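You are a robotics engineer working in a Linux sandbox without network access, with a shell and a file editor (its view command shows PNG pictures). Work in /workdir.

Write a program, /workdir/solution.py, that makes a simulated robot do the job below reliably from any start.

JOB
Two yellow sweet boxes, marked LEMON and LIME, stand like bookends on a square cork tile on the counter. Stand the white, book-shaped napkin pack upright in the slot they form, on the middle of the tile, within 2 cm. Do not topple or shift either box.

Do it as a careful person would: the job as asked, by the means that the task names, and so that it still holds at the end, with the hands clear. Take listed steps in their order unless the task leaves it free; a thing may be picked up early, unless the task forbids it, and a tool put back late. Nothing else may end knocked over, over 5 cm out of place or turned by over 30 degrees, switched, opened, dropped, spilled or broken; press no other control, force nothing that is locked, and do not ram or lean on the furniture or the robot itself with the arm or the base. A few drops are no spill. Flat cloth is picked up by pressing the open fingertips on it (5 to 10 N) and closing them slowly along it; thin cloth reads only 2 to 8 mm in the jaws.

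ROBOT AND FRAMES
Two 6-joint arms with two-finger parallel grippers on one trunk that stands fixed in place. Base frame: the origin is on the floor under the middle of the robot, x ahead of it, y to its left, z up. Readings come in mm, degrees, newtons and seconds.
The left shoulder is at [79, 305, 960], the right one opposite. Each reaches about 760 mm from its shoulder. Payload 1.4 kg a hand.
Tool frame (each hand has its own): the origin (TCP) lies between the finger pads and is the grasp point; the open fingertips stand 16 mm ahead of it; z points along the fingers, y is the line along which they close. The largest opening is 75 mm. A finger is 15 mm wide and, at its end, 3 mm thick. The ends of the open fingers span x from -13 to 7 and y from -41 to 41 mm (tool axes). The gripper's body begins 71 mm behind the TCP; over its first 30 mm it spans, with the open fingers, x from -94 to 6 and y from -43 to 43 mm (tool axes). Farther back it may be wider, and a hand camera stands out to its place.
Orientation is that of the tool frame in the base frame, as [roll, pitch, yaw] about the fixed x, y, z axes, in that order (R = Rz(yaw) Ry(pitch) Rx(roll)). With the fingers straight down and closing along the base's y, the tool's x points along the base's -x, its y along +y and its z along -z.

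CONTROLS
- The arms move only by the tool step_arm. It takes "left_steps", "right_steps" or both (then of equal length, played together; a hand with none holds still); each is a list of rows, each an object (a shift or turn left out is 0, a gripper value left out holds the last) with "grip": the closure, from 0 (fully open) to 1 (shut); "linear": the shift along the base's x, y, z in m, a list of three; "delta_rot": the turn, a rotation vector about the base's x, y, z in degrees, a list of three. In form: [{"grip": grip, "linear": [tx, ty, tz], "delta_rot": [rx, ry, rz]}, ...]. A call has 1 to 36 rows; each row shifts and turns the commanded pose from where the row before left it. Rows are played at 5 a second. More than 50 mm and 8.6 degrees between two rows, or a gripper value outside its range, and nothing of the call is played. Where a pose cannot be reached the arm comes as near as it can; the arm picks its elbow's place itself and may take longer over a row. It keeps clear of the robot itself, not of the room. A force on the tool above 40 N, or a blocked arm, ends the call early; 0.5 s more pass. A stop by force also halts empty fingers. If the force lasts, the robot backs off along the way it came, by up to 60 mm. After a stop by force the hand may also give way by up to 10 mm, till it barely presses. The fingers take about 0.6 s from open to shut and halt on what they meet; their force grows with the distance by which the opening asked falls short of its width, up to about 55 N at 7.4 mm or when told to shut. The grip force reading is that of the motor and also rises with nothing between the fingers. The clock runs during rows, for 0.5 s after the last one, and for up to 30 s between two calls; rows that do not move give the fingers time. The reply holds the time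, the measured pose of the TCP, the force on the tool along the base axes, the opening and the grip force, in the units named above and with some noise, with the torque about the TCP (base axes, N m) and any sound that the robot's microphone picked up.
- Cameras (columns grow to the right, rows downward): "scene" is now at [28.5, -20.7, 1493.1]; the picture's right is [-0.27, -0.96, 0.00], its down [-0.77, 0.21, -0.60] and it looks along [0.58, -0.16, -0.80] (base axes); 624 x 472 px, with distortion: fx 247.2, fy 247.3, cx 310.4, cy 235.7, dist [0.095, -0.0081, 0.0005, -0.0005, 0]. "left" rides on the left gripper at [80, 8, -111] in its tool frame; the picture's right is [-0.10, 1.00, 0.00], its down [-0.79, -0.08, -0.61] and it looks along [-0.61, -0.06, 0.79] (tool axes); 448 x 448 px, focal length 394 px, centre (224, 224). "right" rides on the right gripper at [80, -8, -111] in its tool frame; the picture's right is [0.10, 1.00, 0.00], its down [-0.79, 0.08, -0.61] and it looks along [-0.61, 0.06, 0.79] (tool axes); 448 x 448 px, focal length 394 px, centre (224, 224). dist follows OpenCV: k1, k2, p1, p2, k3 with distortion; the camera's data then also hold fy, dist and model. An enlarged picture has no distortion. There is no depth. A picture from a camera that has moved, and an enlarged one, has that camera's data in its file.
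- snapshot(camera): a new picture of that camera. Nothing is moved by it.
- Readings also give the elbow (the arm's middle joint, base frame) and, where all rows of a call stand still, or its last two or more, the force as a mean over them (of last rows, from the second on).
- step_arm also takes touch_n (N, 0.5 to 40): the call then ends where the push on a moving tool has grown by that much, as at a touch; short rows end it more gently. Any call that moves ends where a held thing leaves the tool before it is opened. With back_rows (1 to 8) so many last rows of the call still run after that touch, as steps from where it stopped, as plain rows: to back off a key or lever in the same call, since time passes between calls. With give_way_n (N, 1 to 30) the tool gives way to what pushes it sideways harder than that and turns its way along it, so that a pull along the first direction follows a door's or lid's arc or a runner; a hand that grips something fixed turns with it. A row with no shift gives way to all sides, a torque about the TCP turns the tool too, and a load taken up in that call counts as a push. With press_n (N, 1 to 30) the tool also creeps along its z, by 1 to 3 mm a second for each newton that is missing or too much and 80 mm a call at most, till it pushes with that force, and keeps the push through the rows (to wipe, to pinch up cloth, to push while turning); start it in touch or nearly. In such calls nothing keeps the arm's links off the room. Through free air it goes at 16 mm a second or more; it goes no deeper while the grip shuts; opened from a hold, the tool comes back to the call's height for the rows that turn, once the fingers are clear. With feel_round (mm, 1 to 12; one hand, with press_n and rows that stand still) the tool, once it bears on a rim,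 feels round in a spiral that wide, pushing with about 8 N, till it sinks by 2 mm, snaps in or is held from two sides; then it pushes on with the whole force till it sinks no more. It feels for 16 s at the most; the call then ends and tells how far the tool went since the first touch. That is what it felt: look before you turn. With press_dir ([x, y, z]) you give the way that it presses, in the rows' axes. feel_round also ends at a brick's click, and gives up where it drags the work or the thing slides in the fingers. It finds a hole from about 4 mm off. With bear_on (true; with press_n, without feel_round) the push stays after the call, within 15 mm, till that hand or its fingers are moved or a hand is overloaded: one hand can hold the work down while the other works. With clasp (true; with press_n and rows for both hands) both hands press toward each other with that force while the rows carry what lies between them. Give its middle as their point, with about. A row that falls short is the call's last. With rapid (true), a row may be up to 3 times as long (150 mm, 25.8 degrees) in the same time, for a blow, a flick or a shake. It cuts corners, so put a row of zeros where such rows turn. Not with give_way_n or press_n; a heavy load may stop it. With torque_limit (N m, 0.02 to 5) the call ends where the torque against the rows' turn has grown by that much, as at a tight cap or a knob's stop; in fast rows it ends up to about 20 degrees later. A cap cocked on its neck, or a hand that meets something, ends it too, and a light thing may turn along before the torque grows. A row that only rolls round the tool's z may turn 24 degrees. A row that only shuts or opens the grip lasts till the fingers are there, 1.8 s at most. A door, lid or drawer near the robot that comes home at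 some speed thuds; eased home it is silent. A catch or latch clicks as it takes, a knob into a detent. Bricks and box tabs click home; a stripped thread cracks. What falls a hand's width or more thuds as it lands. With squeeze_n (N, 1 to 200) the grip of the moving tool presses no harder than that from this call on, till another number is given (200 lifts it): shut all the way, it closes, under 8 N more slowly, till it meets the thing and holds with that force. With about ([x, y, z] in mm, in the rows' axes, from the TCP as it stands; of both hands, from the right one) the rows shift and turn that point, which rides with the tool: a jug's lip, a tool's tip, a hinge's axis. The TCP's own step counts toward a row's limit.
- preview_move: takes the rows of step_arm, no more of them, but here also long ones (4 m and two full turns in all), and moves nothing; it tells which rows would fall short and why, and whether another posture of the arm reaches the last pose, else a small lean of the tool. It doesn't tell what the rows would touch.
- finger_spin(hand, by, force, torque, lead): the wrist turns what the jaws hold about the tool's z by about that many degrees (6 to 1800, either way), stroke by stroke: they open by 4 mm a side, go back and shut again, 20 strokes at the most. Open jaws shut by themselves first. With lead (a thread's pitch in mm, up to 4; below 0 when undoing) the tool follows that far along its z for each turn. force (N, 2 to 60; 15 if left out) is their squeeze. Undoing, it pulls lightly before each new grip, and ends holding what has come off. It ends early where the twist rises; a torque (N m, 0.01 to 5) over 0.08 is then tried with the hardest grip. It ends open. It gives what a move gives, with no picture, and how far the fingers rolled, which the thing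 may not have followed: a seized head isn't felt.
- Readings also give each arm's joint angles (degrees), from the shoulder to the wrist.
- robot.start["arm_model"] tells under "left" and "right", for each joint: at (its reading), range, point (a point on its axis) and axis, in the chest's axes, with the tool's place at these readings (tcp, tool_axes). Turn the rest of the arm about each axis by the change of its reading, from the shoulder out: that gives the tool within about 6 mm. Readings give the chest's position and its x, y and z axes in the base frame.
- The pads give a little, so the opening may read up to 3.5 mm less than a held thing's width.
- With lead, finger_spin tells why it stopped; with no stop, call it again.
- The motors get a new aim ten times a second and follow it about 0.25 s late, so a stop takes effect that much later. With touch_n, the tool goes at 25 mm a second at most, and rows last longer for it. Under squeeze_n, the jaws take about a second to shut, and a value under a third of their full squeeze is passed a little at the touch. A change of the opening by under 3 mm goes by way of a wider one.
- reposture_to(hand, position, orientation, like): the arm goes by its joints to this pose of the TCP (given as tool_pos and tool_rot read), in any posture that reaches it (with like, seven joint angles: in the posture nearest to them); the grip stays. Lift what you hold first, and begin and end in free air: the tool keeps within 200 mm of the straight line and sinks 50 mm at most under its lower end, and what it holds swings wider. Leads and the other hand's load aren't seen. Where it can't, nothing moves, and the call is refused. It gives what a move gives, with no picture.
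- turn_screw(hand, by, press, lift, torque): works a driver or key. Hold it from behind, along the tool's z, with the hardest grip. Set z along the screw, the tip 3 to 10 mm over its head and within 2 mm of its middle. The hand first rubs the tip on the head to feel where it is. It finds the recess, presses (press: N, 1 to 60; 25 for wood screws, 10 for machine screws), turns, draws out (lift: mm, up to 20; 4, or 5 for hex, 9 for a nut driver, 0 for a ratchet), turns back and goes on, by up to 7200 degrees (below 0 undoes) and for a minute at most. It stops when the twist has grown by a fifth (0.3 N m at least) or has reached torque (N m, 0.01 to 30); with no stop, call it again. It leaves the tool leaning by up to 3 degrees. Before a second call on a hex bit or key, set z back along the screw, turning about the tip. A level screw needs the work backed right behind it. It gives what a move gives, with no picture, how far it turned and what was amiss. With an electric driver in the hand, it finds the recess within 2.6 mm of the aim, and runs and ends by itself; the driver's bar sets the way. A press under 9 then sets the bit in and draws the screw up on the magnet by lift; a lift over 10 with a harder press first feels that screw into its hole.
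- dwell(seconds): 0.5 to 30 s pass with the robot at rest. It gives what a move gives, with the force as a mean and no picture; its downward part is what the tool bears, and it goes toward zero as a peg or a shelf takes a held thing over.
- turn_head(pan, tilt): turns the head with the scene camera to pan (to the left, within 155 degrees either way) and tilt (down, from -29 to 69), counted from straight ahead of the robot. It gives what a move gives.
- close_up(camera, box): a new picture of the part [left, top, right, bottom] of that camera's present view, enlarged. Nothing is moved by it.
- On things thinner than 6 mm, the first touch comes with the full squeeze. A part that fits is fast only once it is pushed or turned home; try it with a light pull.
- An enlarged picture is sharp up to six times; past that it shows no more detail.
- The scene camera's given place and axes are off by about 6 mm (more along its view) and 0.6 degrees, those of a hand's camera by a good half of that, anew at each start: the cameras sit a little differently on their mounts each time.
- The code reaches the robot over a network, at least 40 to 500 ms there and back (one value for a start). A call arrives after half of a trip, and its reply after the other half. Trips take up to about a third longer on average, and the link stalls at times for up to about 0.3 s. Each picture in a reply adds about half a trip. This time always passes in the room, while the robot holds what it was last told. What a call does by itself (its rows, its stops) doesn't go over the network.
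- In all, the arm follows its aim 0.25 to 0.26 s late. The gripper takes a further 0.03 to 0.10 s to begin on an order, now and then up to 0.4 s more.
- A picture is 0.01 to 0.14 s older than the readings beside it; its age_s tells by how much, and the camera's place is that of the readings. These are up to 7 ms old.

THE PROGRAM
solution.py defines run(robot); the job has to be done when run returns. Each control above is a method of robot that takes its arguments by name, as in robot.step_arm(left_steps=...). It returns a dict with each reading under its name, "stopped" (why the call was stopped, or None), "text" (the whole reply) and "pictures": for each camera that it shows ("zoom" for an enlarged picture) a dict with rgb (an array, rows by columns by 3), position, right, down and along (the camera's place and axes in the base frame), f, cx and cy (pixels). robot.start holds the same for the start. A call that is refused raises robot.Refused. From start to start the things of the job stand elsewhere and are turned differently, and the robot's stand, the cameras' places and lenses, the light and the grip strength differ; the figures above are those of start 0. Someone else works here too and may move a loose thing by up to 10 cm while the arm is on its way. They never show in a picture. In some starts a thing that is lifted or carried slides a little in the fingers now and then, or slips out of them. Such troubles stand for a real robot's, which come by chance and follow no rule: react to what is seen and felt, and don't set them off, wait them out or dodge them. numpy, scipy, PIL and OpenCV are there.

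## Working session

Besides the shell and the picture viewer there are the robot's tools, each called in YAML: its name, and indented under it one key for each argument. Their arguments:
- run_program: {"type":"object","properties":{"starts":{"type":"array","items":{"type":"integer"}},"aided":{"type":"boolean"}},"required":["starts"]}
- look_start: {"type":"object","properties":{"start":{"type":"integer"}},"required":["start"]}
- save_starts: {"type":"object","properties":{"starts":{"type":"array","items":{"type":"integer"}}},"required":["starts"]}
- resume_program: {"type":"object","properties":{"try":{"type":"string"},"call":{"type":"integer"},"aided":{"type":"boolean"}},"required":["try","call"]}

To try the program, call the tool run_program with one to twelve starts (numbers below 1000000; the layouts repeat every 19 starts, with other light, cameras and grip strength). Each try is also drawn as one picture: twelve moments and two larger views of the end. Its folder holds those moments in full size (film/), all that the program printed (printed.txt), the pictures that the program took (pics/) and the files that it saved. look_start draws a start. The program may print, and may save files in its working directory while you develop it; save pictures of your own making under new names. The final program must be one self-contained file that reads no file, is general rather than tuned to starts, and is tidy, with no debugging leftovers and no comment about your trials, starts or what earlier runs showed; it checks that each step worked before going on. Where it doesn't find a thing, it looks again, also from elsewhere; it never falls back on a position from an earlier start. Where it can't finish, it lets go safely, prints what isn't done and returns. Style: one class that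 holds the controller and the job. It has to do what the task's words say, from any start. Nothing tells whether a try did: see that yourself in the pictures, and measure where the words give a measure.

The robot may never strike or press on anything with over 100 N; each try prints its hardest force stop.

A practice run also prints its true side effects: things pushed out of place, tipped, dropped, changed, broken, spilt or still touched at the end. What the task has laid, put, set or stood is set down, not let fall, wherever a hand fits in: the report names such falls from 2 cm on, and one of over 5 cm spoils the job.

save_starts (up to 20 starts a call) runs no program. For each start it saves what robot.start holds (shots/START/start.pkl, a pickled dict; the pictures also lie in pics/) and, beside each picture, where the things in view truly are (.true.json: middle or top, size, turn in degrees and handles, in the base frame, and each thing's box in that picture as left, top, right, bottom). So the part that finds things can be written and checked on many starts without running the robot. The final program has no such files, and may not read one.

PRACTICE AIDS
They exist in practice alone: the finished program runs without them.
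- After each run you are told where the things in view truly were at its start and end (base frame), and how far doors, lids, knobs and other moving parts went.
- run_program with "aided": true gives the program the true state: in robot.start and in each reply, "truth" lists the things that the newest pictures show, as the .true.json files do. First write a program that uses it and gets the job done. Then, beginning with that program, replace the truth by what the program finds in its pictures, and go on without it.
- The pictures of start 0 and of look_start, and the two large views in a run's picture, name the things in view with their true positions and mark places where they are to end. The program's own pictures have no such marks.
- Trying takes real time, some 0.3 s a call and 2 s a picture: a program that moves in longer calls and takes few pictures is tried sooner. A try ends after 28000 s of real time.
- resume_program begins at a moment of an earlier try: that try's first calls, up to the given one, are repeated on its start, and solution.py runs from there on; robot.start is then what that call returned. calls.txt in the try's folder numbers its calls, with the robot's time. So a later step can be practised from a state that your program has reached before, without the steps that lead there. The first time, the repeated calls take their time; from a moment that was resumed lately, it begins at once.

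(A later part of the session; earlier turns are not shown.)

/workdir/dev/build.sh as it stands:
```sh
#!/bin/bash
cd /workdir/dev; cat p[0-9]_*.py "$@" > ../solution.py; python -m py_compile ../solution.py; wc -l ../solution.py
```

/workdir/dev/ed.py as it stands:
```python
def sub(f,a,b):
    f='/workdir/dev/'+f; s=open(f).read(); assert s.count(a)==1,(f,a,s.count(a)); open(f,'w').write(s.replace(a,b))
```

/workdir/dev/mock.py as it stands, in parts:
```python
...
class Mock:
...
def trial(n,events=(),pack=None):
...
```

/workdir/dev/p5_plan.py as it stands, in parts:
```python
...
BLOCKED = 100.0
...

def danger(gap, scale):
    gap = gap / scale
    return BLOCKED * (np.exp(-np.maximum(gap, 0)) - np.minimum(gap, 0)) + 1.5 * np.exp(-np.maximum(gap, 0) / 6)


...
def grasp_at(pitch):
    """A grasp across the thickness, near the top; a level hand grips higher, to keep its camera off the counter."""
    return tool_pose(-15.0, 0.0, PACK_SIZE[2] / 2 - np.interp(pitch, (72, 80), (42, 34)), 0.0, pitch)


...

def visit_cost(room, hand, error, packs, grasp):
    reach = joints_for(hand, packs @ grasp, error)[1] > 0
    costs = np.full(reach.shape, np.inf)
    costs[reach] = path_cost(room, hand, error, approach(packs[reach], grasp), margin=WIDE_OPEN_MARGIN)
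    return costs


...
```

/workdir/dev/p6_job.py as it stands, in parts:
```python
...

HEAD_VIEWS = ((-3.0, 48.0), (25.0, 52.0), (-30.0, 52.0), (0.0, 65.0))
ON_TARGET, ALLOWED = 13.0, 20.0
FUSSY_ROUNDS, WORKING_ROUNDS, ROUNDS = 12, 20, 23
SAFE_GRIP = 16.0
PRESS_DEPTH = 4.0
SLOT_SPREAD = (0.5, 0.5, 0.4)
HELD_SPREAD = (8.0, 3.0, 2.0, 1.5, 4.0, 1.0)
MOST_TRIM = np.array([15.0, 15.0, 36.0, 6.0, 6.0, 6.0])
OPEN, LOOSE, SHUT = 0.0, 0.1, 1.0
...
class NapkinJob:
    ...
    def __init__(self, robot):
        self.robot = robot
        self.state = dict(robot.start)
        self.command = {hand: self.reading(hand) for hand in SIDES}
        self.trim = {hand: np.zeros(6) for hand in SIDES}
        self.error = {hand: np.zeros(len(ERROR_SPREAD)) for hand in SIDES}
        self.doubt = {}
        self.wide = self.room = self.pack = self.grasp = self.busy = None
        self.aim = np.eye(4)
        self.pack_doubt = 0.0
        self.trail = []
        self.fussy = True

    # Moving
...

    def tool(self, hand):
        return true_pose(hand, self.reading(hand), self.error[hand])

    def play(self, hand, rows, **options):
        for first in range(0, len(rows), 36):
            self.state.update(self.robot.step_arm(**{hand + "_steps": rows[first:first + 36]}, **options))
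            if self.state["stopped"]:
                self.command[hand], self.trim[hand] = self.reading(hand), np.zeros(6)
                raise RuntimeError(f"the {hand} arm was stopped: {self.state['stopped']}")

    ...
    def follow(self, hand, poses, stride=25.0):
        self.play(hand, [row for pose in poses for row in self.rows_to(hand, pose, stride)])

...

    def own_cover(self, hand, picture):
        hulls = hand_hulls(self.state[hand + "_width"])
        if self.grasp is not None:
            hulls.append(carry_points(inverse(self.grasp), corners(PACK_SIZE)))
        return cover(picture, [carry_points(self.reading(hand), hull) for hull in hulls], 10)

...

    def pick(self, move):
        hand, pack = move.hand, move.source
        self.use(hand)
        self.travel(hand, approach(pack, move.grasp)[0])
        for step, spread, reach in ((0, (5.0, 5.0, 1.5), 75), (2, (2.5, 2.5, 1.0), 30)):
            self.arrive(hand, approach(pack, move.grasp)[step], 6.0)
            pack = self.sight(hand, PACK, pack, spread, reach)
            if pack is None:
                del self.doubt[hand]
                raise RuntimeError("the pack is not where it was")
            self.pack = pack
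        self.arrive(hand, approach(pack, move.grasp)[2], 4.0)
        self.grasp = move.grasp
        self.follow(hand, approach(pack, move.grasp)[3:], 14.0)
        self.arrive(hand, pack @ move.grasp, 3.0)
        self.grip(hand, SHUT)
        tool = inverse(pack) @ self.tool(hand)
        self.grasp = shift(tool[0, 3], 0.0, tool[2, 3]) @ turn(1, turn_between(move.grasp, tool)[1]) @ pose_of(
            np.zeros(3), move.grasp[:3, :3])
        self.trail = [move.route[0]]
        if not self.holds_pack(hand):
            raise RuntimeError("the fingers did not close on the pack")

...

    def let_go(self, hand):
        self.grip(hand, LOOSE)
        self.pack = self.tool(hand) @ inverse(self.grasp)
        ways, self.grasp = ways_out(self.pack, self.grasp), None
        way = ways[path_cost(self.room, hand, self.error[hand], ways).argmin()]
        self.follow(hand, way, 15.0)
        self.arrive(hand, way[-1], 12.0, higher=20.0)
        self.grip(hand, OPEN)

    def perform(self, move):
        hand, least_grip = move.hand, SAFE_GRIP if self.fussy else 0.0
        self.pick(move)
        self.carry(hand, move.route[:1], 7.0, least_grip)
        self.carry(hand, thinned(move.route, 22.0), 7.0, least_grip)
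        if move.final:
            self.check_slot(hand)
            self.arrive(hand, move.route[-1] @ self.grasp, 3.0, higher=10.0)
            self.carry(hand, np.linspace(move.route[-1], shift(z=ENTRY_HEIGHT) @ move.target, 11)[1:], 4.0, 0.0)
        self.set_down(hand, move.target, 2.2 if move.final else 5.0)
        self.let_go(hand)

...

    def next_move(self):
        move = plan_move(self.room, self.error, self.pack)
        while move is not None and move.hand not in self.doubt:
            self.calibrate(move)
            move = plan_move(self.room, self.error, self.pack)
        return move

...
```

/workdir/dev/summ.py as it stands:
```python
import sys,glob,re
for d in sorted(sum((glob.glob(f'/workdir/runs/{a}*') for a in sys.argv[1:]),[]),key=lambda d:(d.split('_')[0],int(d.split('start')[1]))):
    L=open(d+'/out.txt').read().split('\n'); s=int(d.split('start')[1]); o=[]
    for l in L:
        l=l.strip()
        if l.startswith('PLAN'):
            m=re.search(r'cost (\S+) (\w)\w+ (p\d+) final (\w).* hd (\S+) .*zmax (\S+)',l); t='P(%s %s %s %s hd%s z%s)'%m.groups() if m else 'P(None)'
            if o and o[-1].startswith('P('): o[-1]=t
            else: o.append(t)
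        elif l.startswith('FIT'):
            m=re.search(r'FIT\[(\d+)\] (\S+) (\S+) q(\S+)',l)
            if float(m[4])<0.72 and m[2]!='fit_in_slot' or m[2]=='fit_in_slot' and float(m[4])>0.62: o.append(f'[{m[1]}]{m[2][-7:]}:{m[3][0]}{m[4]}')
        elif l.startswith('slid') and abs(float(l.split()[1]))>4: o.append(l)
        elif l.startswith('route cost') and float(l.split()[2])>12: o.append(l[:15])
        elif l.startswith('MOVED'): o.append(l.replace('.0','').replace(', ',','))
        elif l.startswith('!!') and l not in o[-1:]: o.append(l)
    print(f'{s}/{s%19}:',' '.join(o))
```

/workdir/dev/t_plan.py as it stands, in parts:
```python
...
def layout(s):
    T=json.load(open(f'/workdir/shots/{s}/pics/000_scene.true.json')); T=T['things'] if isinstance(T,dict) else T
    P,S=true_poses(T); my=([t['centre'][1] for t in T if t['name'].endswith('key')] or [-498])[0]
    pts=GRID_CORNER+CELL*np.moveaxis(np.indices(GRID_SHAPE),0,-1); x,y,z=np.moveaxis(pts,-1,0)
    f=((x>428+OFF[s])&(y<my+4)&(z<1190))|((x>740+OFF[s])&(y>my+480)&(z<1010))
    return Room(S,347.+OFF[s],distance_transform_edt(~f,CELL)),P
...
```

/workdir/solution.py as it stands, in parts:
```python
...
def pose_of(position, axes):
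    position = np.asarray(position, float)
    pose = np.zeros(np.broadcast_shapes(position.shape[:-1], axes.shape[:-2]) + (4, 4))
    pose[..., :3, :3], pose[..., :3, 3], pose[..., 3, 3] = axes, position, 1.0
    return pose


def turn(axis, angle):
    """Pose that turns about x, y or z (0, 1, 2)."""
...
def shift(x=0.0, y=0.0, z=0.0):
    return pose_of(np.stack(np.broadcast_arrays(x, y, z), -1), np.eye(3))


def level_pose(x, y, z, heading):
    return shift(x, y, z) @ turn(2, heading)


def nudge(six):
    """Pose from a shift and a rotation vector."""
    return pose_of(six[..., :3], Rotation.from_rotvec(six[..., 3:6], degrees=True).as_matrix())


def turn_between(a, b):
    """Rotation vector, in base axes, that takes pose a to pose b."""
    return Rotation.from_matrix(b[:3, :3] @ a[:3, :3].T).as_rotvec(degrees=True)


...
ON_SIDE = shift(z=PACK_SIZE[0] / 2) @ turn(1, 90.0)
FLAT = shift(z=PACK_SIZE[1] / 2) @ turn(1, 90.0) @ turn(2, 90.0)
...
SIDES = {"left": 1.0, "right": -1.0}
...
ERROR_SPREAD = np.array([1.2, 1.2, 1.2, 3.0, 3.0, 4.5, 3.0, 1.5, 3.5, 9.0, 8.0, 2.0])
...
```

run_program:
  starts: [300,301,303,305,308,314]
  aided: true

```text
start 300: the program ran to its end; ended at 105 s after 62 calls; force stops 0; side effects: none; picture: runs/015_start300/film.png
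truly, at the start (base frame, mm): napkin pack middle [495.0, 8.0, 983.0], turned -180.0 degrees; cork tile magnet middle [668.0, -344.0, 922.0], turned -8.0 degrees; sweet box middle [605.0, -327.0, 965.0], turned -98.0 degrees; sweet box middle [727.0, -352.0, 965.0], turned -98.0 degrees; veg key middle [453.0, -448.0, 1078.0], slid to -0.0 (shut 0.0, open 2.0); soften key middle [474.0, -448.0, 1064.0], slid to -0.0 (shut 0.0, open 2.0); ten second key middle [495.0, -448.0, 1050.0], slid to -0.0 (shut 0.0, open 2.0); pizza key middle [453.0, -448.0, 1092.0], slid to -0.0 (shut 0.0, open 2.0); plate key middle [474.0, -448.0, 1078.0], slid to -0.0 (shut 0.0, open 2.0); reheat key middle [495.0, -448.0, 1064.0], slid to -0.0 (shut 0.0, open 2.0); potato key middle [474.0, -448.0, 1092.0], slid to -0.0 (shut 0.0, open 2.0); drink key middle [495.0, -448.0, 1078.0], slid to -0.0 (shut 0.0, open 2.0); popcorn key middle [495.0, -448.0, 1092.0], slid to -0.0 (shut 0.0, open 2.0); top kitchen chest drawer middle [594.0, 104.0, 784.0], slid to 0.0 (shut 0.0, open 455.0); corner cupboard door middle [404.0, -497.0, 512.0], turned to 0.0 degrees (shut 0.0, open 108.0); second kitchen chest drawer middle [594.0, 104.0, 640.0], slid to 0.0 (shut 0.0, open 455.0)
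truly, at the end (base frame, mm): napkin pack middle [664.0, -346.0, 999.0], turned 171.0 degrees; cork tile magnet middle [668.0, -344.0, 922.0], turned -8.0 degrees; sweet box middle [602.0, -326.0, 965.0], turned -99.0 degrees; sweet box middle [728.0, -352.0, 965.0], turned -98.0 degrees; three key middle [452.0, -448.0, 1030.0], slid to -0.0 (shut 0.0, open 2.0); one minute key middle [453.0, -448.0, 1050.0], slid to -0.0 (shut 0.0, open 2.0); six key middle [452.0, -448.0, 1016.0], slid to -0.0 (shut 0.0, open 2.0); melt key middle [453.0, -448.0, 1064.0], slid to -0.0 (shut 0.0, open 2.0); veg key middle [453.0, -448.0, 1078.0], slid to -0.0 (shut 0.0, open 2.0); nine key middle [452.0, -448.0, 1000.0], slid to -0.0 (shut 0.0, open 2.0); pizza key middle [453.0, -448.0, 1092.0], slid to -0.0 (shut 0.0, open 2.0); start key middle [452.0, -448.0, 985.0], slid to -0.0 (shut 0.0, open 2.0); two key middle [474.0, -448.0, 1030.0], slid to -0.0 (shut 0.0, open 2.0); thirty second key middle [474.0, -448.0, 1050.0], slid to -0.0 (shut 0.0, open 2.0); five key middle [473.0, -448.0, 1016.0], slid to -0.0 (shut 0.0, open 2.0); soften key middle [474.0, -448.0, 1064.0], slid to -0.0 (shut 0.0, open 2.0)
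truly, parts that move: veg key slides from 0 (shut) to 2 (open) mm: -0 at the start, -0 to -0 on the way, -0 at the end; soften key slides from 0 (shut) to 2 (open) mm: -0 at the start, -0 to -0 on the way, -0 at the end; ten second key slides from 0 (shut) to 2 (open) mm: -0 at the start, -0 to -0 on the way, -0 at the end; pizza key slides from 0 (shut) to 2 (open) mm: -0 at the start, -0 to -0 on the way, -0 at the end; plate key slides from 0 (shut) to 2 (open) mm: -0 at the start, -0 to -0 on the way, -0 at the end; reheat key slides from 0 (shut) to 2 (open) mm: -0 at the start, -0 to -0 on the way, -0 at the end; potato key slides from 0 (shut) to 2 (open) mm: -0 at the start, -0 to -0 on the way, -0 at the end; drink key slides from 0 (shut) to 2 (open) mm: -0 at the start, -0 to -0 on the way, -0 at the end
stale by [45. 45.]
Looking again: the pack is not where it was.
Done: the pack stands 4 mm from the middle of the tile.

start 301: the program ran to its end; ended at 93 s after 58 calls; force stops 0; side effects: none; picture: runs/015_start301/film.png
truly, at the start (base frame, mm): napkin pack middle [497.0, 245.0, 983.0], turned -180.0 degrees; cork tile magnet middle [553.0, -106.0, 922.0], turned 38.0 degrees; sweet box middle [496.0, -139.0, 965.0], turned -52.0 degrees; sweet box middle [600.0, -69.0, 965.0], turned -52.0 degrees; door release button middle [524.0, -446.0, 956.0], slid to -0.0 (shut 0.0, open 5.0); one minute key middle [503.0, -448.0, 1050.0], slid to -0.0 (shut 0.0, open 2.0); stop key middle [544.0, -448.0, 985.0], slid to -0.0 (shut 0.0, open 2.0); melt key middle [503.0, -448.0, 1064.0], slid to -0.0 (shut 0.0, open 2.0); thirty second key middle [524.0, -448.0, 1050.0], slid to -0.0 (shut 0.0, open 2.0); veg key middle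 [503.0, -448.0, 1078.0], slid to -0.0 (shut 0.0, open 2.0); soften key middle [524.0, -448.0, 1064.0], slid to -0.0 (shut 0.0, open 2.0); pizza key middle [503.0, -448.0, 1092.0], slid to -0.0 (shut 0.0, open 2.0); plate key middle [524.0, -448.0, 1078.0], slid to -0.0 (shut 0.0, open 2.0); reheat key middle [545.0, -448.0, 1064.0], slid to -0.0 (shut 0.0, open 2.0); potato key middle [524.0, -448.0, 1092.0], slid to -0.0 (shut 0.0, open 2.0); drink key middle [545.0, -448.0, 1078.0], slid to -0.0 (shut 0.0, open 2.0)
truly, at the end (base frame, mm): napkin pack middle [559.0, -103.0, 999.0], turned 128.0 degrees; cork tile magnet middle [553.0, -106.0, 922.0], turned 38.0 degrees; sweet box middle [496.0, -139.0, 965.0], turned -52.0 degrees; sweet box middle [600.0, -69.0, 965.0], turned -52.0 degrees; one minute key middle [503.0, -448.0, 1050.0], slid to -0.0 (shut 0.0, open 2.0); three key middle [502.0, -448.0, 1030.0], slid to -0.0 (shut 0.0, open 2.0); melt key middle [503.0, -448.0, 1064.0], slid to -0.0 (shut 0.0, open 2.0); six key middle [502.0, -448.0, 1016.0], slid to -0.0 (shut 0.0, open 2.0); veg key middle [503.0, -448.0, 1078.0], slid to -0.0 (shut 0.0, open 2.0); nine key middle [502.0, -448.0, 1000.0], slid to -0.0 (shut 0.0, open 2.0); pizza key middle [503.0, -448.0, 1092.0], slid to -0.0 (shut 0.0, open 2.0); start key middle [502.0, -448.0, 985.0], slid to -0.0 (shut 0.0, open 2.0); thirty second key middle [524.0, -448.0, 1050.0], slid to -0.0 (shut 0.0, open 2.0); two key middle [524.0, -448.0, 1030.0], slid to -0.0 (shut 0.0, open 2.0); soften key middle [524.0, -448.0, 1064.0], slid to -0.0 (shut 0.0, open 2.0); five key middle [523.0, -448.0, 1016.0], slid to -0.0 (shut 0.0, open 2.0)
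truly, parts that move: door release button slides from 0 (shut) to 5 (open) mm: -0 at the start, -0 to -0 on the way, -0 at the end; one minute key slides from 0 (shut) to 2 (open) mm: -0 at the start, -0 to -0 on the way, -0 at the end; stop key slides from 0 (shut) to 2 (open) mm: -0 at the start, -0 to -0 on the way, -0 at the end; melt key slides from 0 (shut) to 2 (open) mm: -0 at the start, -0 to -0 on the way, -0 at the end; thirty second key slides from 0 (shut) to 2 (open) mm: -0 at the start, -0 to -0 on the way, -0 at the end; veg key slides from 0 (shut) to 2 (open) mm: -0 at the start, -0 to -0 on the way, -0 at the end; soften key slides from 0 (shut) to 2 (open) mm: -0 at the start, -0 to -0 on the way, -0 at the end; pizza key slides from 0 (shut) to 2 (open) mm: -0 at the start, -0 to -0 on the way, -0 at the end
stale by [-60. -52.]
Looking again: the pack is not where it was.
Done: the pack stands 8 mm from the middle of the tile.

start 303: the program ran to its end; ended at 143 s after 67 calls; force stops 0; side effects: none; picture: runs/015_start303/film.png
truly, at the start (base frame, mm): napkin pack middle [443.0, 123.0, 983.0], turned -180.0 degrees; cork tile magnet middle [438.0, -226.0, 922.0], turned -135.0 degrees; sweet box middle [490.0, -186.0, 965.0], turned 135.0 degrees; sweet box middle [395.0, -268.0, 965.0], turned 135.0 degrees; one minute key middle [453.0, -498.0, 1050.0], slid to -0.0 (shut 0.0, open 2.0); melt key middle [453.0, -498.0, 1064.0], slid to -0.0 (shut 0.0, open 2.0); thirty second key middle [474.0, -498.0, 1050.0], slid to -0.0 (shut 0.0, open 2.0); veg key middle [453.0, -498.0, 1078.0], slid to -0.0 (shut 0.0, open 2.0); soften key middle [474.0, -498.0, 1064.0], slid to -0.0 (shut 0.0, open 2.0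); ten second key middle [495.0, -498.0, 1050.0], slid to -0.0 (shut 0.0, open 2.0); pizza key middle [453.0, -498.0, 1092.0], slid to -0.0 (shut 0.0, open 2.0); plate key middle [474.0, -498.0, 1078.0], slid to -0.0 (shut 0.0, open 2.0); reheat key middle [495.0, -498.0, 1064.0], slid to -0.0 (shut 0.0, open 2.0); potato key middle [474.0, -498.0, 1092.0], slid to -0.0 (shut 0.0, open 2.0); drink key middle [495.0, -498.0, 1078.0], slid to -0.0 (shut 0.0, open 2.0); popcorn key middle [495.0, -498.0, 1092.0], slid to -0.0 (shut 0.0, open 2.0)
truly, at the end (base frame, mm): napkin pack middle [435.0, -231.0, 999.0], turned 134.0 degrees; cork tile magnet middle [438.0, -226.0, 922.0], turned -135.0 degrees; sweet box middle [491.0, -187.0, 965.0], turned 135.0 degrees; sweet box middle [395.0, -268.0, 965.0], turned 135.0 degrees; one minute key middle [453.0, -498.0, 1050.0], slid to -0.0 (shut 0.0, open 2.0); three key middle [452.0, -498.0, 1030.0], slid to -0.0 (shut 0.0, open 2.0); melt key middle [453.0, -498.0, 1064.0], slid to -0.0 (shut 0.0, open 2.0); six key middle [452.0, -498.0, 1016.0], slid to -0.0 (shut 0.0, open 2.0); veg key middle [453.0, -498.0, 1078.0], slid to -0.0 (shut 0.0, open 2.0); nine key middle [452.0, -498.0, 1000.0], slid to -0.0 (shut 0.0, open 2.0); pizza key middle [453.0, -498.0, 1092.0], slid to -0.0 (shut 0.0, open 2.0); start key middle [452.0, -498.0, 985.0], slid to -0.0 (shut 0.0, open 2.0); thirty second key middle [474.0, -498.0, 1050.0], slid to -0.0 (shut 0.0, open 2.0); two key middle [474.0, -498.0, 1030.0], slid to -0.0 (shut 0.0, open 2.0); soften key middle [474.0, -498.0, 1064.0], slid to -0.0 (shut 0.0, open 2.0); five key middle [473.0, -498.0, 1016.0], slid to -0.0 (shut 0.0, open 2.0)
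truly, parts that move: one minute key slides from 0 (shut) to 2 (open) mm: -0 at the start, -0 to -0 on the way, -0 at the end; melt key slides from 0 (shut) to 2 (open) mm: -0 at the start, -0 to -0 on the way, -0 at the end; thirty second key slides from 0 (shut) to 2 (open) mm: -0 at the start, -0 to -0 on the way, -0 at the end; veg key slides from 0 (shut) to 2 (open) mm: -0 at the start, -0 to -0 on the way, -0 at the end; soften key slides from 0 (shut) to 2 (open) mm: -0 at the start, -0 to -0 on the way, -0 at the end; ten second key slides from 0 (shut) to 2 (open) mm: -0 at the start, -0 to -0 on the way, -0 at the end; pizza key slides from 0 (shut) to 2 (open) mm: -0 at the start, -0 to -0 on the way, -0 at the end; plate key slides from 0 (shut) to 2 (open) mm: -0 at the start, -0 to -0 on the way, -0 at the end
stale by [17. 90.]
Looking again: the pack is not where it was.
Done: the pack stands 7 mm from the middle of the tile.

start 305: the program ran to its end; ended at 159 s after 96 calls; force stops 0; side effects: none; picture: runs/015_start305/film.png
truly, at the start (base frame, mm): napkin pack middle [521.0, 122.0, 983.0], turned -180.0 degrees; cork tile magnet middle [413.0, -195.0, 922.0], turned -118.0 degrees; sweet box middle [451.0, -142.0, 965.0], turned 152.0 degrees; sweet box middle [385.0, -248.0, 965.0], turned 152.0 degrees; three key middle [402.0, -448.0, 1030.0], slid to -0.0 (shut 0.0, open 2.0); one minute key middle [403.0, -448.0, 1050.0], slid to -0.0 (shut 0.0, open 2.0); melt key middle [403.0, -448.0, 1064.0], slid to -0.0 (shut 0.0, open 2.0); nine key middle [402.0, -448.0, 1000.0], slid to -0.0 (shut 0.0, open 2.0); veg key middle [403.0, -448.0, 1078.0], slid to -0.0 (shut 0.0, open 2.0); start key middle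 [402.0, -448.0, 985.0], slid to -0.0 (shut 0.0, open 2.0); pizza key middle [403.0, -448.0, 1092.0], slid to -0.0 (shut 0.0, open 2.0); two key middle [424.0, -448.0, 1030.0], slid to -0.0 (shut 0.0, open 2.0); thirty second key middle [424.0, -448.0, 1050.0], slid to -0.0 (shut 0.0, open 2.0); soften key middle [424.0, -448.0, 1064.0], slid to -0.0 (shut 0.0, open 2.0); plate key middle [424.0, -448.0, 1078.0], slid to -0.0 (shut 0.0, open 2.0); potato key middle [424.0, -448.0, 1092.0], slid to -0.0 (shut 0.0, open 2.0)
truly, at the end (base frame, mm): napkin pack middle [414.0, -194.0, 999.0], turned 152.0 degrees; cork tile magnet middle [413.0, -195.0, 922.0], turned -118.0 degrees; sweet box middle [451.0, -142.0, 965.0], turned 152.0 degrees; sweet box middle [385.0, -248.0, 965.0], turned 152.0 degrees; one minute key middle [403.0, -448.0, 1050.0], slid to -0.0 (shut 0.0, open 2.0); melt key middle [403.0, -448.0, 1064.0], slid to -0.0 (shut 0.0, open 2.0); three key middle [402.0, -448.0, 1030.0], slid to -0.0 (shut 0.0, open 2.0); veg key middle [403.0, -448.0, 1078.0], slid to -0.0 (shut 0.0, open 2.0); six key middle [402.0, -448.0, 1016.0], slid to -0.0 (shut 0.0, open 2.0); pizza key middle [403.0, -448.0, 1092.0], slid to -0.0 (shut 0.0, open 2.0); nine key middle [402.0, -448.0, 1000.0], slid to -0.0 (shut 0.0, open 2.0); start key middle [402.0, -448.0, 985.0], slid to -0.0 (shut 0.0, open 2.0); thirty second key middle [424.0, -448.0, 1050.0], slid to -0.0 (shut 0.0, open 2.0); soften key middle [424.0, -448.0, 1064.0], slid to -0.0 (shut 0.0, open 2.0); two key middle [424.0, -448.0, 1030.0], slid to -0.0 (shut 0.0, open 2.0); plate key middle [424.0, -448.0, 1078.0], slid to -0.0 (shut 0.0, open 2.0)
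truly, parts that move: three key slides from 0 (shut) to 2 (open) mm: -0 at the start, -0 to -0 on the way, -0 at the end; one minute key slides from 0 (shut) to 2 (open) mm: -0 at the start, -0 to -0 on the way, -0 at the end; melt key slides from 0 (shut) to 2 (open) mm: -0 at the start, -0 to -0 on the way, -0 at the end; nine key slides from 0 (shut) to 2 (open) mm: -0 at the start, -0 to -0 on the way, -0 at the end; veg key slides from 0 (shut) to 2 (open) mm: -0 at the start, -0 to -0 on the way, -0 at the end; start key slides from 0 (shut) to 2 (open) mm: -0 at the start, -0 to -0 on the way, -0 at the end; pizza key slides from 0 (shut) to 2 (open) mm: -0 at the start, -0 to -0 on the way, -0 at the end; two key slides from 0 (shut) to 2 (open) mm: -0 at the start, -0 to -0 on the way, -0 at the end
stale by [31. 24.]
Looking again: the pack is not where it was.
Done: the pack stands 4 mm from the middle of the tile.

start 308: the program ran to its end; ended at 160 s after 95 calls; force stops 0; side effects: none; picture: runs/015_start308/film.png
truly, at the start (base frame, mm): napkin pack middle [512.0, 26.0, 983.0], turned -180.0 degrees; cork tile magnet middle [624.0, -196.0, 922.0], turned 131.0 degrees; sweet box middle [660.0, -251.0, 965.0], turned 41.0 degrees; sweet box middle [585.0, -150.0, 965.0], turned 41.0 degrees; melt key middle [453.0, -448.0, 1064.0], slid to -0.0 (shut 0.0, open 2.0); thirty second key middle [474.0, -448.0, 1050.0], slid to -0.0 (shut 0.0, open 2.0); veg key middle [453.0, -448.0, 1078.0], slid to -0.0 (shut 0.0, open 2.0); soften key middle [474.0, -448.0, 1064.0], slid to -0.0 (shut 0.0, open 2.0); ten second key middle [495.0, -448.0, 1050.0], slid to -0.0 (shut 0.0, open 2.0); pizza key middle [453.0,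 -448.0, 1092.0], slid to -0.0 (shut 0.0, open 2.0); plate key middle [474.0, -448.0, 1078.0], slid to -0.0 (shut 0.0, open 2.0); reheat key middle [495.0, -448.0, 1064.0], slid to -0.0 (shut 0.0, open 2.0); potato key middle [474.0, -448.0, 1092.0], slid to -0.0 (shut 0.0, open 2.0); drink key middle [495.0, -448.0, 1078.0], slid to -0.0 (shut 0.0, open 2.0); popcorn key middle [495.0, -448.0, 1092.0], slid to -0.0 (shut 0.0, open 2.0); corner cupboard door middle [404.0, -497.0, 512.0], turned to 0.0 degrees (shut 0.0, open 108.0)
truly, at the end (base frame, mm): napkin pack middle [625.0, -201.0, 999.0], turned -140.0 degrees; cork tile magnet middle [624.0, -196.0, 922.0], turned 131.0 degrees; sweet box middle [660.0, -251.0, 965.0], turned 41.0 degrees; sweet box middle [585.0, -150.0, 965.0], turned 41.0 degrees; one minute key middle [453.0, -448.0, 1050.0], slid to -0.0 (shut 0.0, open 2.0); melt key middle [453.0, -448.0, 1064.0], slid to -0.0 (shut 0.0, open 2.0); three key middle [452.0, -448.0, 1030.0], slid to -0.0 (shut 0.0, open 2.0); veg key middle [453.0, -448.0, 1078.0], slid to -0.0 (shut 0.0, open 2.0); six key middle [452.0, -448.0, 1016.0], slid to -0.0 (shut 0.0, open 2.0); pizza key middle [453.0, -448.0, 1092.0], slid to -0.0 (shut 0.0, open 2.0); nine key middle [452.0, -448.0, 1000.0], slid to -0.0 (shut 0.0, open 2.0); start key middle [452.0, -448.0, 985.0], slid to -0.0 (shut 0.0, open 2.0); thirty second key middle [474.0, -448.0, 1050.0], slid to -0.0 (shut 0.0, open 2.0); soften key middle [474.0, -448.0, 1064.0], slid to -0.0 (shut 0.0, open 2.0); two key middle [474.0, -448.0, 1030.0], slid to -0.0 (shut 0.0, open 2.0); plate key middle [474.0, -448.0, 1078.0], slid to -0.0 (shut 0.0, open 2.0)
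truly, parts that move: melt key slides from 0 (shut) to 2 (open) mm: -0 at the start, -0 to -0 on the way, -0 at the end; thirty second key slides from 0 (shut) to 2 (open) mm: -0 at the start, -0 to -0 on the way, -0 at the end; veg key slides from 0 (shut) to 2 (open) mm: -0 at the start, -0 to -0 on the way, -0 at the end; soften key slides from 0 (shut) to 2 (open) mm: -0 at the start, -0 to -0 on the way, -0 at the end; ten second key slides from 0 (shut) to 2 (open) mm: -0 at the start, -0 to -0 on the way, -0 at the end; pizza key slides from 0 (shut) to 2 (open) mm: -0 at the start, -0 to -0 on the way, -0 at the end; plate key slides from 0 (shut) to 2 (open) mm: -0 at the start, -0 to -0 on the way, -0 at the end; reheat key slides from 0 (shut) to 2 (open) mm: -0 at the start, -0 to -0 on the way, -0 at the end
stale by [-62. -47.]
Looking again: the pack is not where it was.
Done: the pack stands 6 mm from the middle of the tile.

start 314: the program ran to its end; ended at 197 s after 122 calls; force stops 0; side effects: none; picture: runs/015_start314/film.png
truly, at the start (base frame, mm): napkin pack middle [490.0, 294.0, 983.0], turned -180.0 degrees; cork tile magnet middle [616.0, -27.0, 922.0], turned -30.0 degrees; sweet box middle [564.0, 13.0, 965.0], turned -120.0 degrees; sweet box middle [668.0, -57.0, 965.0], turned -120.0 degrees; three key middle [502.0, -398.0, 1030.0], slid to -0.0 (shut 0.0, open 2.0); one minute key middle [503.0, -398.0, 1050.0], slid to -0.0 (shut 0.0, open 2.0); stop key middle [544.0, -398.0, 985.0], slid to -0.0 (shut 0.0, open 2.0); melt key middle [503.0, -398.0, 1064.0], slid to -0.0 (shut 0.0, open 2.0); thirty second key middle [524.0, -398.0, 1050.0], slid to -0.0 (shut 0.0, open 2.0); veg key middle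 [503.0, -398.0, 1078.0], slid to -0.0 (shut 0.0, open 2.0); soften key middle [524.0, -398.0, 1064.0], slid to -0.0 (shut 0.0, open 2.0); pizza key middle [503.0, -398.0, 1092.0], slid to -0.0 (shut 0.0, open 2.0); ten second key middle [545.0, -398.0, 1050.0], slid to -0.0 (shut 0.0, open 2.0); plate key middle [524.0, -398.0, 1078.0], slid to -0.0 (shut 0.0, open 2.0); reheat key middle [545.0, -398.0, 1064.0], slid to -0.0 (shut 0.0, open 2.0); potato key middle [524.0, -398.0, 1092.0], slid to -0.0 (shut 0.0, open 2.0)
truly, at the end (base frame, mm): napkin pack middle [615.0, -28.0, 999.0], turned -122.0 degrees; cork tile magnet middle [616.0, -27.0, 922.0], turned -30.0 degrees; sweet box middle [564.0, 13.0, 965.0], turned -120.0 degrees; sweet box middle [668.0, -57.0, 965.0], turned -120.0 degrees; three key middle [502.0, -398.0, 1030.0], slid to -0.0 (shut 0.0, open 2.0); one minute key middle [503.0, -398.0, 1050.0], slid to -0.0 (shut 0.0, open 2.0); melt key middle [503.0, -398.0, 1064.0], slid to -0.0 (shut 0.0, open 2.0); nine key middle [502.0, -398.0, 1000.0], slid to -0.0 (shut 0.0, open 2.0); veg key middle [503.0, -398.0, 1078.0], slid to -0.0 (shut 0.0, open 2.0); start key middle [502.0, -398.0, 985.0], slid to -0.0 (shut 0.0, open 2.0); pizza key middle [503.0, -398.0, 1092.0], slid to -0.0 (shut 0.0, open 2.0); thirty second key middle [524.0, -398.0, 1050.0], slid to -0.0 (shut 0.0, open 2.0); soften key middle [524.0, -398.0, 1064.0], slid to -0.0 (shut 0.0, open 2.0); plate key middle [524.0, -398.0, 1078.0], slid to -0.0 (shut 0.0, open 2.0); potato key middle [524.0, -398.0, 1092.0], slid to -0.0 (shut 0.0, open 2.0); door release button middle [524.0, -396.0, 956.0], slid to -0.0 (shut 0.0, open 5.0)
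truly, parts that move: three key slides from 0 (shut) to 2 (open) mm: -0 at the start, -0 to -0 on the way, -0 at the end; one minute key slides from 0 (shut) to 2 (open) mm: -0 at the start, -0 to -0 on the way, -0 at the end; stop key slides from 0 (shut) to 2 (open) mm: -0 at the start, -0 to -0 on the way, -0 at the end; melt key slides from 0 (shut) to 2 (open) mm: -0 at the start, -0 to -0 on the way, -0 at the end; thirty second key slides from 0 (shut) to 2 (open) mm: -0 at the start, -0 to -0 on the way, -0 at the end; veg key slides from 0 (shut) to 2 (open) mm: -0 at the start, -0 to -0 on the way, -0 at the end; soften key slides from 0 (shut) to 2 (open) mm: -0 at the start, -0 to -0 on the way, -0 at the end; pizza key slides from 0 (shut) to 2 (open) mm: -0 at the start, -0 to -0 on the way, -0 at the end
stale by [-27.   3.]
Looking again: the pack is not where it was.
Looking again: the pack has slid too far in the fingers.
Done: the pack stands 1 mm from the middle of the tile.
```

```bash
cd /workdir/dev; ./build.sh; cmp ../solution.py bak1/solution_013.py && echo same; python summ.py 015; cd ..; tail -62 runs/015_start300/out.txt | cut -c1-260
```

```text
1099 ../solution.py
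same
300/15: P(29.5 r p65 T hd-8 z46) [9]sight:P0.49 !! the pack is not where it was P(29.7 r p65 T hd-8 z46) MOVED box0 [605,-327,965] -98 -> [602,-326,965] -99 at 54 MOVED box1 [727,-352,965] -98 -> [728,-352,965] -98 at 55 [32]best_of:S0.67 [33]in_slot:P0.91
301/16: P(10.2 l p65 T hd-52 z46) MOVED napkin pack [497,245,983] -180 -> [503,260,983] 169 at 13 [9]sight:P0.50 !! the pack is not where it was P(9.8 l p65 T hd-52 z46) [28]best_of:S0.67 [29]best_of:S0.67 [31]in_slot:P0.91
303/18: P(18.0 l p65 T hd-45 z46) [11]sight:P0.32 !! the pack is not where it was P(18.1 l p65 T hd-45 z46) MOVED box0 [490,-186,965] 135 -> [491,-186,965] 135 at 60 MOVED box0 [491,-186,965] 135 -> [491,-187,965] 135 at 61 [34]in_slot:P0.93
305/1: [2]best_of:S0.70 P(19.1 l p50 F hd0 z40) [11]sight:P0.64 !! the pack is not where it was [14]best_of:S0.70 P(21.2 l p50 F hd15 z40) [28]best_of:S0.70 P(13.5 r p60 T hd-28 z46) [41]sight:S0.00 [47]best_of:S0.71 [48]best_of:S0.71 [49]best_of:S0.68 [50]in_slot:P0.91
308/4: P(21.0 l p55 F hd0 z40) MOVED napkin pack [512,26,983] -180 -> [516,37,983] 172 at 13 MOVED napkin pack [516,37,983] 172 -> [516,41,983] 167 at 14 [9]sight:P0.50 !! the pack is not where it was P(13.2 r p55 T hd41 z46) [46]best_of:S0.71 [47]in_slot:P0.94
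314/10: P(21.3 l p50 F hd30 z40) [9]sight:P0.71 !! the pack is not where it was P(13.1 r p70 T hd59 z46) slid 31.0 !! the pack has slid too far in the fingers P(13.6 r p70 T hd59 z46) slid 4.5 route cost 18.0 [59]best_of:S0.66 [60]in_slot:P0.94
  FIT[19] sight PACK q0.85 n50 [-0.5  0.5 -0.   5.   0.4 -2.  -0.5  0.2  0.8 18.8 -7.1 -0.4  2.5 -1.8  0.1]
  #28 t62 r n4 [ 409.3   19.4 1045.1] lag [-4.7 -5.9 -0.5] trim [ 3.6  5.6  0.7 -0.  -1.1  1. ] F [-3. -4. -2.] w 75.2 TRUE [495.   8. 983.] yaw -180.0 tilt 0 
  FIT[20] sight PACK q0.88 n46 [-0.4  0.8 -0.2  5.1  0.5 -2.1 -0.8  0.4  0.9 17.3 -7.6 -0.4  1.  -1.   0.1]
  #30 t64 r n1 [ 412.4   19.7 1048. ] lag [-3.9 -3.6  1.5] trim [ 3.6  5.6  0.7 -0.  -1.1  1. ] F [-1.  0.  0.] w 75.2 TRUE [495.   8. 983.] yaw -180.0 tilt 0 
  #31 t66 r n6 [ 471.3   15.9 1029.1] lag [-5.9 -6.9 -1.3] trim [ 3.6  5.6  0.7 -0.  -1.1  1. ] F [-2. -3.  1.] w 75.2 TRUE [495.   8. 983.] yaw -180.0 tilt 0 
  #32 t68 r n2 [ 471.9   16.4 1029.7] lag [-5.3 -6.4 -0.7] trim [ 3.6  5.6  0.7 -0.  -1.1  1. ] F [-3. -2. -0.] w 47.7 TRUE [495.   7. 983.] yaw -180.0 tilt 0 
  believed [501.1  -1.9 983. ] grasp [-16.7   0.   26.9] TRUE [495.   7. 983.] yaw -180.0 tilt 0
CARRY
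  #33 t69 r n2 [ 467.4   20.3 1057. ] lag [ -4.2  -5.1 -13.1] trim [ 3.6  5.6  0.7 -0.  -1.1  1. ] F [-1. -2. -4.] w 47.7 TRUE [ 491.    8. 1010.] yaw -179.0 tilt 2 
  #34 t70 r n1 [ 468.4   20.5 1062.4] lag [ -4.2  -4.8 -18.7] trim [ 4.5  5.5 11.7  1.  -2.3  0.3] F [-2. -4. -5.] w 47.7 TRUE [ 493.    9. 1015.] yaw -180.0 tilt 2 
  slid -1.0
  FIT[21] check_grasp PACK q0.85 n46 [-0.2 -0.6  0.1 -0.3  0.9 -0.1]
  believed [ 497.3    1.6 1015.9] grasp [-16.7   0.   26.9] TRUE [ 493.    9. 1015.] yaw -180.0 tilt 1
CARRY
  #36 t72 r n6 [ 501.2  -75.4 1068.3] lag [ -8.7  -5.9 -16.5] trim [ 4.5  5.5 11.7  1.  -2.3  0.3] F [ 0.  2. -1.] w 47.7 TRUE [ 521.  -78. 1018.] yaw -164.0 tilt 2 
  slid -0.5
  FIT[22] check_grasp PACK q0.84 n46 [-0.4 -0.9 -0.3 -0.3  1.3 -0. ]
  #38 t75 r n5 [ 583.1 -137.2 1074.8] lag [-7.5 -3.6 -9.8] trim [ 4.5  5.5 11.7  1.  -2.3  0.3] F [-7. -2. -4.] w 47.7 TRUE [ 604. -140. 1025.] yaw -176.0 tilt 0 
  slid -0.5
  FIT[23] check_grasp PACK q0.85 n46 [-0.7 -0.7 -0.5 -0.5  1.5  0. ]
  #40 t77 r n5 [ 660.1 -201.8 1084.5] lag [-7.4 -1.2 -7.2] trim [ 4.5  5.5 11.7  1.  -2.3  0.3] F [ 1. -1. -1.] w 47.7 TRUE [ 681. -207. 1035.] yaw 172.0 tilt 1 
  slid 0.0
  FIT[24] check_grasp PACK q0.82 n46 [-0.4 -2.5  0.3 -0.6  1.7  0. ]
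  #42 t79 r n1 [ 661.5 -202.3 1082.5] lag [-6.7 -4.2 -9.2] trim [ 4.5  5.5 11.7  1.  -2.3  0.3] F [-6. -2. -3.] w 47.7 TRUE [ 682. -208. 1033.] yaw 172.0 tilt 1 
  slid -0.5
  FIT[25] check_grasp PACK q0.83 n46 [-0.5  1.8 -0.  -0.5  1.7 -0.1]
  #44 t80 r n1 [ 662.2 -204.3 1082.4] lag [-6.2 -4.2 -8.8] trim [ 4.5  5.5 11.7  1.  -2.3  0.3] F [-1. -0. -3.] w 47.7 TRUE [ 682. -208. 1033.] yaw 172.0 tilt 1 
  slid 0.5
  FIT[26] check_grasp PACK q0.83 n46 [ 0.6  0.6  0.7 -0.2  0.8 -0.1]
  believed [ 687.1 -220.4 1031.8] grasp [-15.9   0.6  26.4] TRUE [ 682. -208. 1033.] yaw 172.0 tilt 1
CHECK_SLOT
  FIT[27] sight SLOT q0.75 n27 [-0.3  0.6 -0.1  5.   0.5 -2.  -0.8  0.4  1.1 18.1 -7.3 -0.4  0.  -0.   0.1]
#47 t82 r n1 [ 660.8 -204.2 1080.7] lag [-7.  -3.2 -8.8] trim [ 4.5  5.5 11.7  1.  -2.3  0.3] F [-9. -2. -4.] w 47.7 TRUE [ 680. -209. 1031.] yaw 172.0 tilt 1 
CARRY
  #48 t84 r n5 [ 655.3 -272.4 1070.8] lag [ -3.6  -3.1 -19. ] trim [ 4.5  5.5 11.7  1.  -2.3  0.3] F [6. 1. 1.] w 47.7 TRUE [ 674. -275. 1019.] yaw 171.0 tilt 3 
  #49 t85 r n1 [ 655.2 -273.4 1075.4] lag [ -3.3  -1.9 -20.7] trim [ 4.2  3.4 18.  -0.2 -3.6  1.1] F [6. 2. 1.] w 47.7 TRUE [ 674. -276. 1024.] yaw 172.0 tilt 1 
  slid 0.5
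  FIT[28] check_grasp PACK q0.78 n46 [ 0.3  0.4  0.3 -0.3  1.1 -0.1]
  #51 t88 r n5 [ 646.1 -342.2 1075.7] lag [ -3.4  -2.3 -20.5] trim [ 4.2  3.4 18.  -0.2 -3.6  1.1] F [5. 0. 1.] w 47.7 TRUE [ 665. -344. 1024.] yaw 172.0 tilt 2 
  slid 0.5
  FIT[29] check_grasp PACK q0.75 n46 [-0.2 -0.1  0.4 -0.6  1.6 -0. ]
  believed [ 670.4 -354.2 1026.4] grasp [-15.9   0.6  26.4] TRUE [ 665. -344. 1024.] yaw 172.0 tilt 2
SET_DOWN
  #53 t89 r n2 [ 645.3 -342.6 1056.2] lag [ -4.4  -2.7 -19. ] trim [ 4.2  3.4 18.  -0.2 -3.6  1.1] F [4. 1. 1.] w 47.7 TRUE [ 665. -343. 1005.] yaw 172.0 tilt 2 
  MOVED box0 [605.0, -327.0, 965.0] -98.0 -> [602.0, -326.0, 965.0] -99.0 at 54
  #54 t92 r n9 [ 643.8 -345.7 1050. ] lag [ -1.7  -2.4 -25.2] trim [ 0.  0. 18. -0. -0.  0.] F [5. 0. 2.] w 47.7 TRUE [ 663. -346. 1000.] yaw 171.0 tilt 2 
  MOVED box1 [727.0, -352.0, 965.0] -98.0 -> [728.0, -352.0, 965.0] -98.0 at 55
  #55 t93 r n3 [ 644.8 -346.1 1049.4] lag [ -0.7  -2.8 -25.8] trim [ 0.  0. 18. -0. -0.  0.] F [5. 0. 2.] w 47.7 TRUE [ 665. -347.  999.] yaw 171.0 tilt 1 
  believed [ 669.5 -358.5 1000.2] grasp [-15.9   0.6  26.4] TRUE [ 665. -347.  999.] yaw 171.0 tilt 1
LET_GO
  #56 t95 r n2 [ 644.6 -346.3 1049.2] lag [-0.9 -3.   3.8] trim [ 0.  0.  0. -0. -0.  0.] F [3. 1. 2.] w 67.7 TRUE [ 664. -346.  999.] yaw 171.0 tilt 0 
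  #57 t97 r n9 [ 581.  -342.  1110.3] lag [ 1.4 -4.8 -3.2] trim [ 0.  0.  0. -0. -0.  0.] F [ 5. -1.  1.] w 67.7 TRUE [ 664. -346.  999.] yaw 171.0 tilt 0 
  #58 t99 r n2 [ 580.1 -341.9 1109.3] lag [ 0.5 -4.7 -4.2] trim [ 0.  0.  0. -0. -0.  0.] F [ 5. -1.  2.] w 74.9 TRUE [ 664. -346.  999.] yaw 171.0 tilt 0 
WITHDRAW
  route cost 8.4 len 398
  #59 t102 r n12 [ 201.1 -347.7 1056.1] lag [-1.3 -6.3 -0.8] trim [0. 0. 0. 0. 0. 0.] F [1. 0. 4.] w 74.9 TRUE [ 664. -346.  999.] yaw 171.0 tilt 0 
SURVEY
  FIT[30] best_of SLOT q0.77 n288 [ 665.8 -352.5  -97.8    9.9    1.3    0.1]
  FIT[31] best_of SLOT q0.77 n290 [ 667.2 -353.   -97.9    8.7    1.4    0.3]
  FIT[32] best_of SLOT q0.67 n303 [ 663.2 -344.    82.3    9.3   -1.     0.3]
  FIT[33] fit_in_slot PACK q0.91 n56 [  3.5  -0.6 -91.8  -0.1   0.8  -0.4]
  white 0.56
```

```bash
cd /workdir/dev; python - <<'E'
from ed import sub
f='p6_job.py'
sub(f,'''        self.grasp = move.grasp
        self.follow(hand, approach''','''        self.grasp, self.trail = move.grasp, [move.route[0]]
        self.follow(hand, approach''')
sub(f,'''        self.grasp = shift(tool[0, 3], 0.0, tool[2, 3]) @ turn(1, turn_between(move.grasp, tool)[1]) @ pose_of(
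            np.zeros(3), move.grasp[:3, :3])
        self.trail = [move.route[0]]
''','''        pitched = turn(1, turn_between(move.grasp, tool)[1]) @ move.grasp
        self.grasp = pose_of(tool[:3, 3] * [1, 0, 1], pitched[:3, :3])
''')
sub(f,'''HEAD_VIEWS = ((-3.0, 48.0), (25.0, 52.0), (-30.0, 52.0), (0.0, 65.0))
ON_TARGET, ALLOWED = 13.0, 20.0
FUSSY_ROUNDS, WORKING_ROUNDS, ROUNDS = 12, 20, 23
SAFE_GRIP = 16.0
PRESS_DEPTH = 4.0
SLOT_SPREAD = (0.5, 0.5, 0.4)
HELD_SPREAD = (8.0, 3.0, 2.0, 1.5, 4.0, 1.0)
''','''HEAD_VIEWS = ((-3.0, 48.0), (25.0, 52.0), (-30.0, 52.0), (0.0, 65.0))  # pan and tilt
ON_TARGET, ALLOWED = 13.0, 20.0  # beyond the first, the pack is placed again
FUSSY_ROUNDS, WORKING_ROUNDS, ROUNDS = 12, 20, 23  # the last rounds only let go and look
SAFE_GRIP = 16.0  # least depth of the grasp below the pack's top
PRESS_DEPTH = 4.0  # how far the command stays below the hand after a set-down
SLOT_SPREAD = (0.5, 0.5, 0.4)  # doubt about the slot's x, y and heading
HELD_SPREAD = (8.0, 3.0, 2.0, 1.5, 4.0, 1.0)  # doubt about the pack's shift and turn in the fingers
''')
sub(f,'''        self.trim = {hand: np.zeros(6) for hand in SIDES}
        self.error = {hand: np.zeros(len(ERROR_SPREAD)) for hand in SIDES}
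        self.doubt = {}
        self.wide = self.room = self.pack = self.grasp = self.busy = None
        self.aim = np.eye(4)
        self.pack_doubt = 0.0
        self.trail = []
        self.fussy = True
''','''        self.trim = {hand: np.zeros(6) for hand in SIDES}  # added to the command against sag
        self.error = {hand: np.zeros(len(ERROR_SPREAD)) for hand in SIDES}
        self.doubt = {}  # covariance of the error, for each arm that is calibrated
        self.wide = None  # the head camera's picture of the counter
        self.room = self.pack = self.grasp = None
        self.busy = None  # the hand that is not parked
        self.aim = np.eye(4)  # the true pose that was last asked of it
        self.pack_doubt = 0.0  # how far the pack may be from where it was seen
        self.trail = []  # the poses through which the held pack has come
        self.fussy = True  # whether checks use their strict limits
''')
sub(f,'''    def tool(self, hand):
''','''    def tool(self, hand):
        """The tool's true pose, as far as the arm's error is known."""
''')
sub(f,'''    def play(self, hand, rows, **options):
''','''    def play(self, hand, rows, **options):
        """Play any number of rows; a stop raises an error."""
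''')
sub(f,'''    def own_cover(self, hand, picture):
''','''    def own_cover(self, hand, picture):
        """Mask of what the hand and the held pack hide in the hand's picture."""
''')
sub(f,'''    def pick(self, move):
''','''    def pick(self, move):
        """Line the hand up with the pack by two looks, and grip it."""
''')
sub(f,'''    def let_go(self, hand):
''','''    def let_go(self, hand):
        """Loosen the fingers and leave the pack by the freest way."""
''')
sub(f,'''    def perform(self, move):
''','''    def perform(self, move):
        """Pick the pack up, carry it, and stand it on the move's target."""
''')
sub(f,'''    def next_move(self):
''','''    def next_move(self):
        """Plan a carry for a calibrated arm; None if there is none."""
''')
sub('p5_plan.py','''def danger(gap, scale):
''','''def danger(gap, scale):
    """Cost of a gap: BLOCKED at a touch, and falling off over the scale."""
''')
sub('p5_plan.py','''def visit_cost(room, hand, error, packs, grasp):
''','''def visit_cost(room, hand, error, packs, grasp):
    """Cost of the open hand's approach to resting packs; infinite out of reach."""
''')
E
./build.sh; awk 'length>120' ../solution.py
cat > t_fail.py <<'E'
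from mock import *
import mock
# same grasp as before the rewrite
g=grasp_at(60.); t=g@nudge(np.array([1,2,3,1,2,-1.]))
a=shift(t[0,3],0.,t[2,3])@turn(1,turn_between(g,t)[1])@pose_of(np.zeros(3),g[:3,:3]); b=pose_of(t[:3,3]*[1,0,1],(turn(1,turn_between(g,t)[1])@g)[:3,:3]); print(np.abs(a-b).max())
old=Mock.step_arm
def stop_at_grip(s,**k):
    r=old(s,**k)
    if s.G is not None and not getattr(s,'once',0): s.once=1; r['stopped']='force'
    return r
Mock.step_arm=stop_at_grip; trial(5); Mock.step_arm=old
for n in (5,13):
    P=layout(n)[1]; at=level_pose(P[0,3],P[1,3]+60,914,10)
    trial(n,pack=at@FLAT); trial(n,pack=at@ON_SIDE)
E
time python t_fail.py 2>&1 | cut -c1-700
```

```text
1109 ../solution.py
0.0
5 |  16.4 r p55 FINAL hd 62 skew 0 far room 47 zmax 46 xmin 111 | Looking again: the right arm was stopped: force. |  16.4 r p55 FINAL hd 62 skew 0 far room 47 zmax 46 xmin 111 | Done: the pack stands 0 mm from the middle of the tile. | 53 | [ 13.  74. 167.  19.]
5 | None | Not done: the pack does not stand on the middle of the tile; no safe way is left to take it there. | 7 | [999. 999. 999. 999.]
5 | None | Not done: the pack does not stand on the middle of the tile; no safe way is left to take it there. | 7 | [999. 999. 999. 999.]
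13 | None | Not done: the pack does not stand on the middle of the tile; no safe way is left to take it there. | 7 | [999. 999. 999. 999.]
13 | None | Not done: the pack does not stand on the middle of the tile; no safe way is left to take it there. | 7 | [999. 999. 999. 999.]
real	0m24.756s
user	0m24.280s
sys	0m0.176s
```

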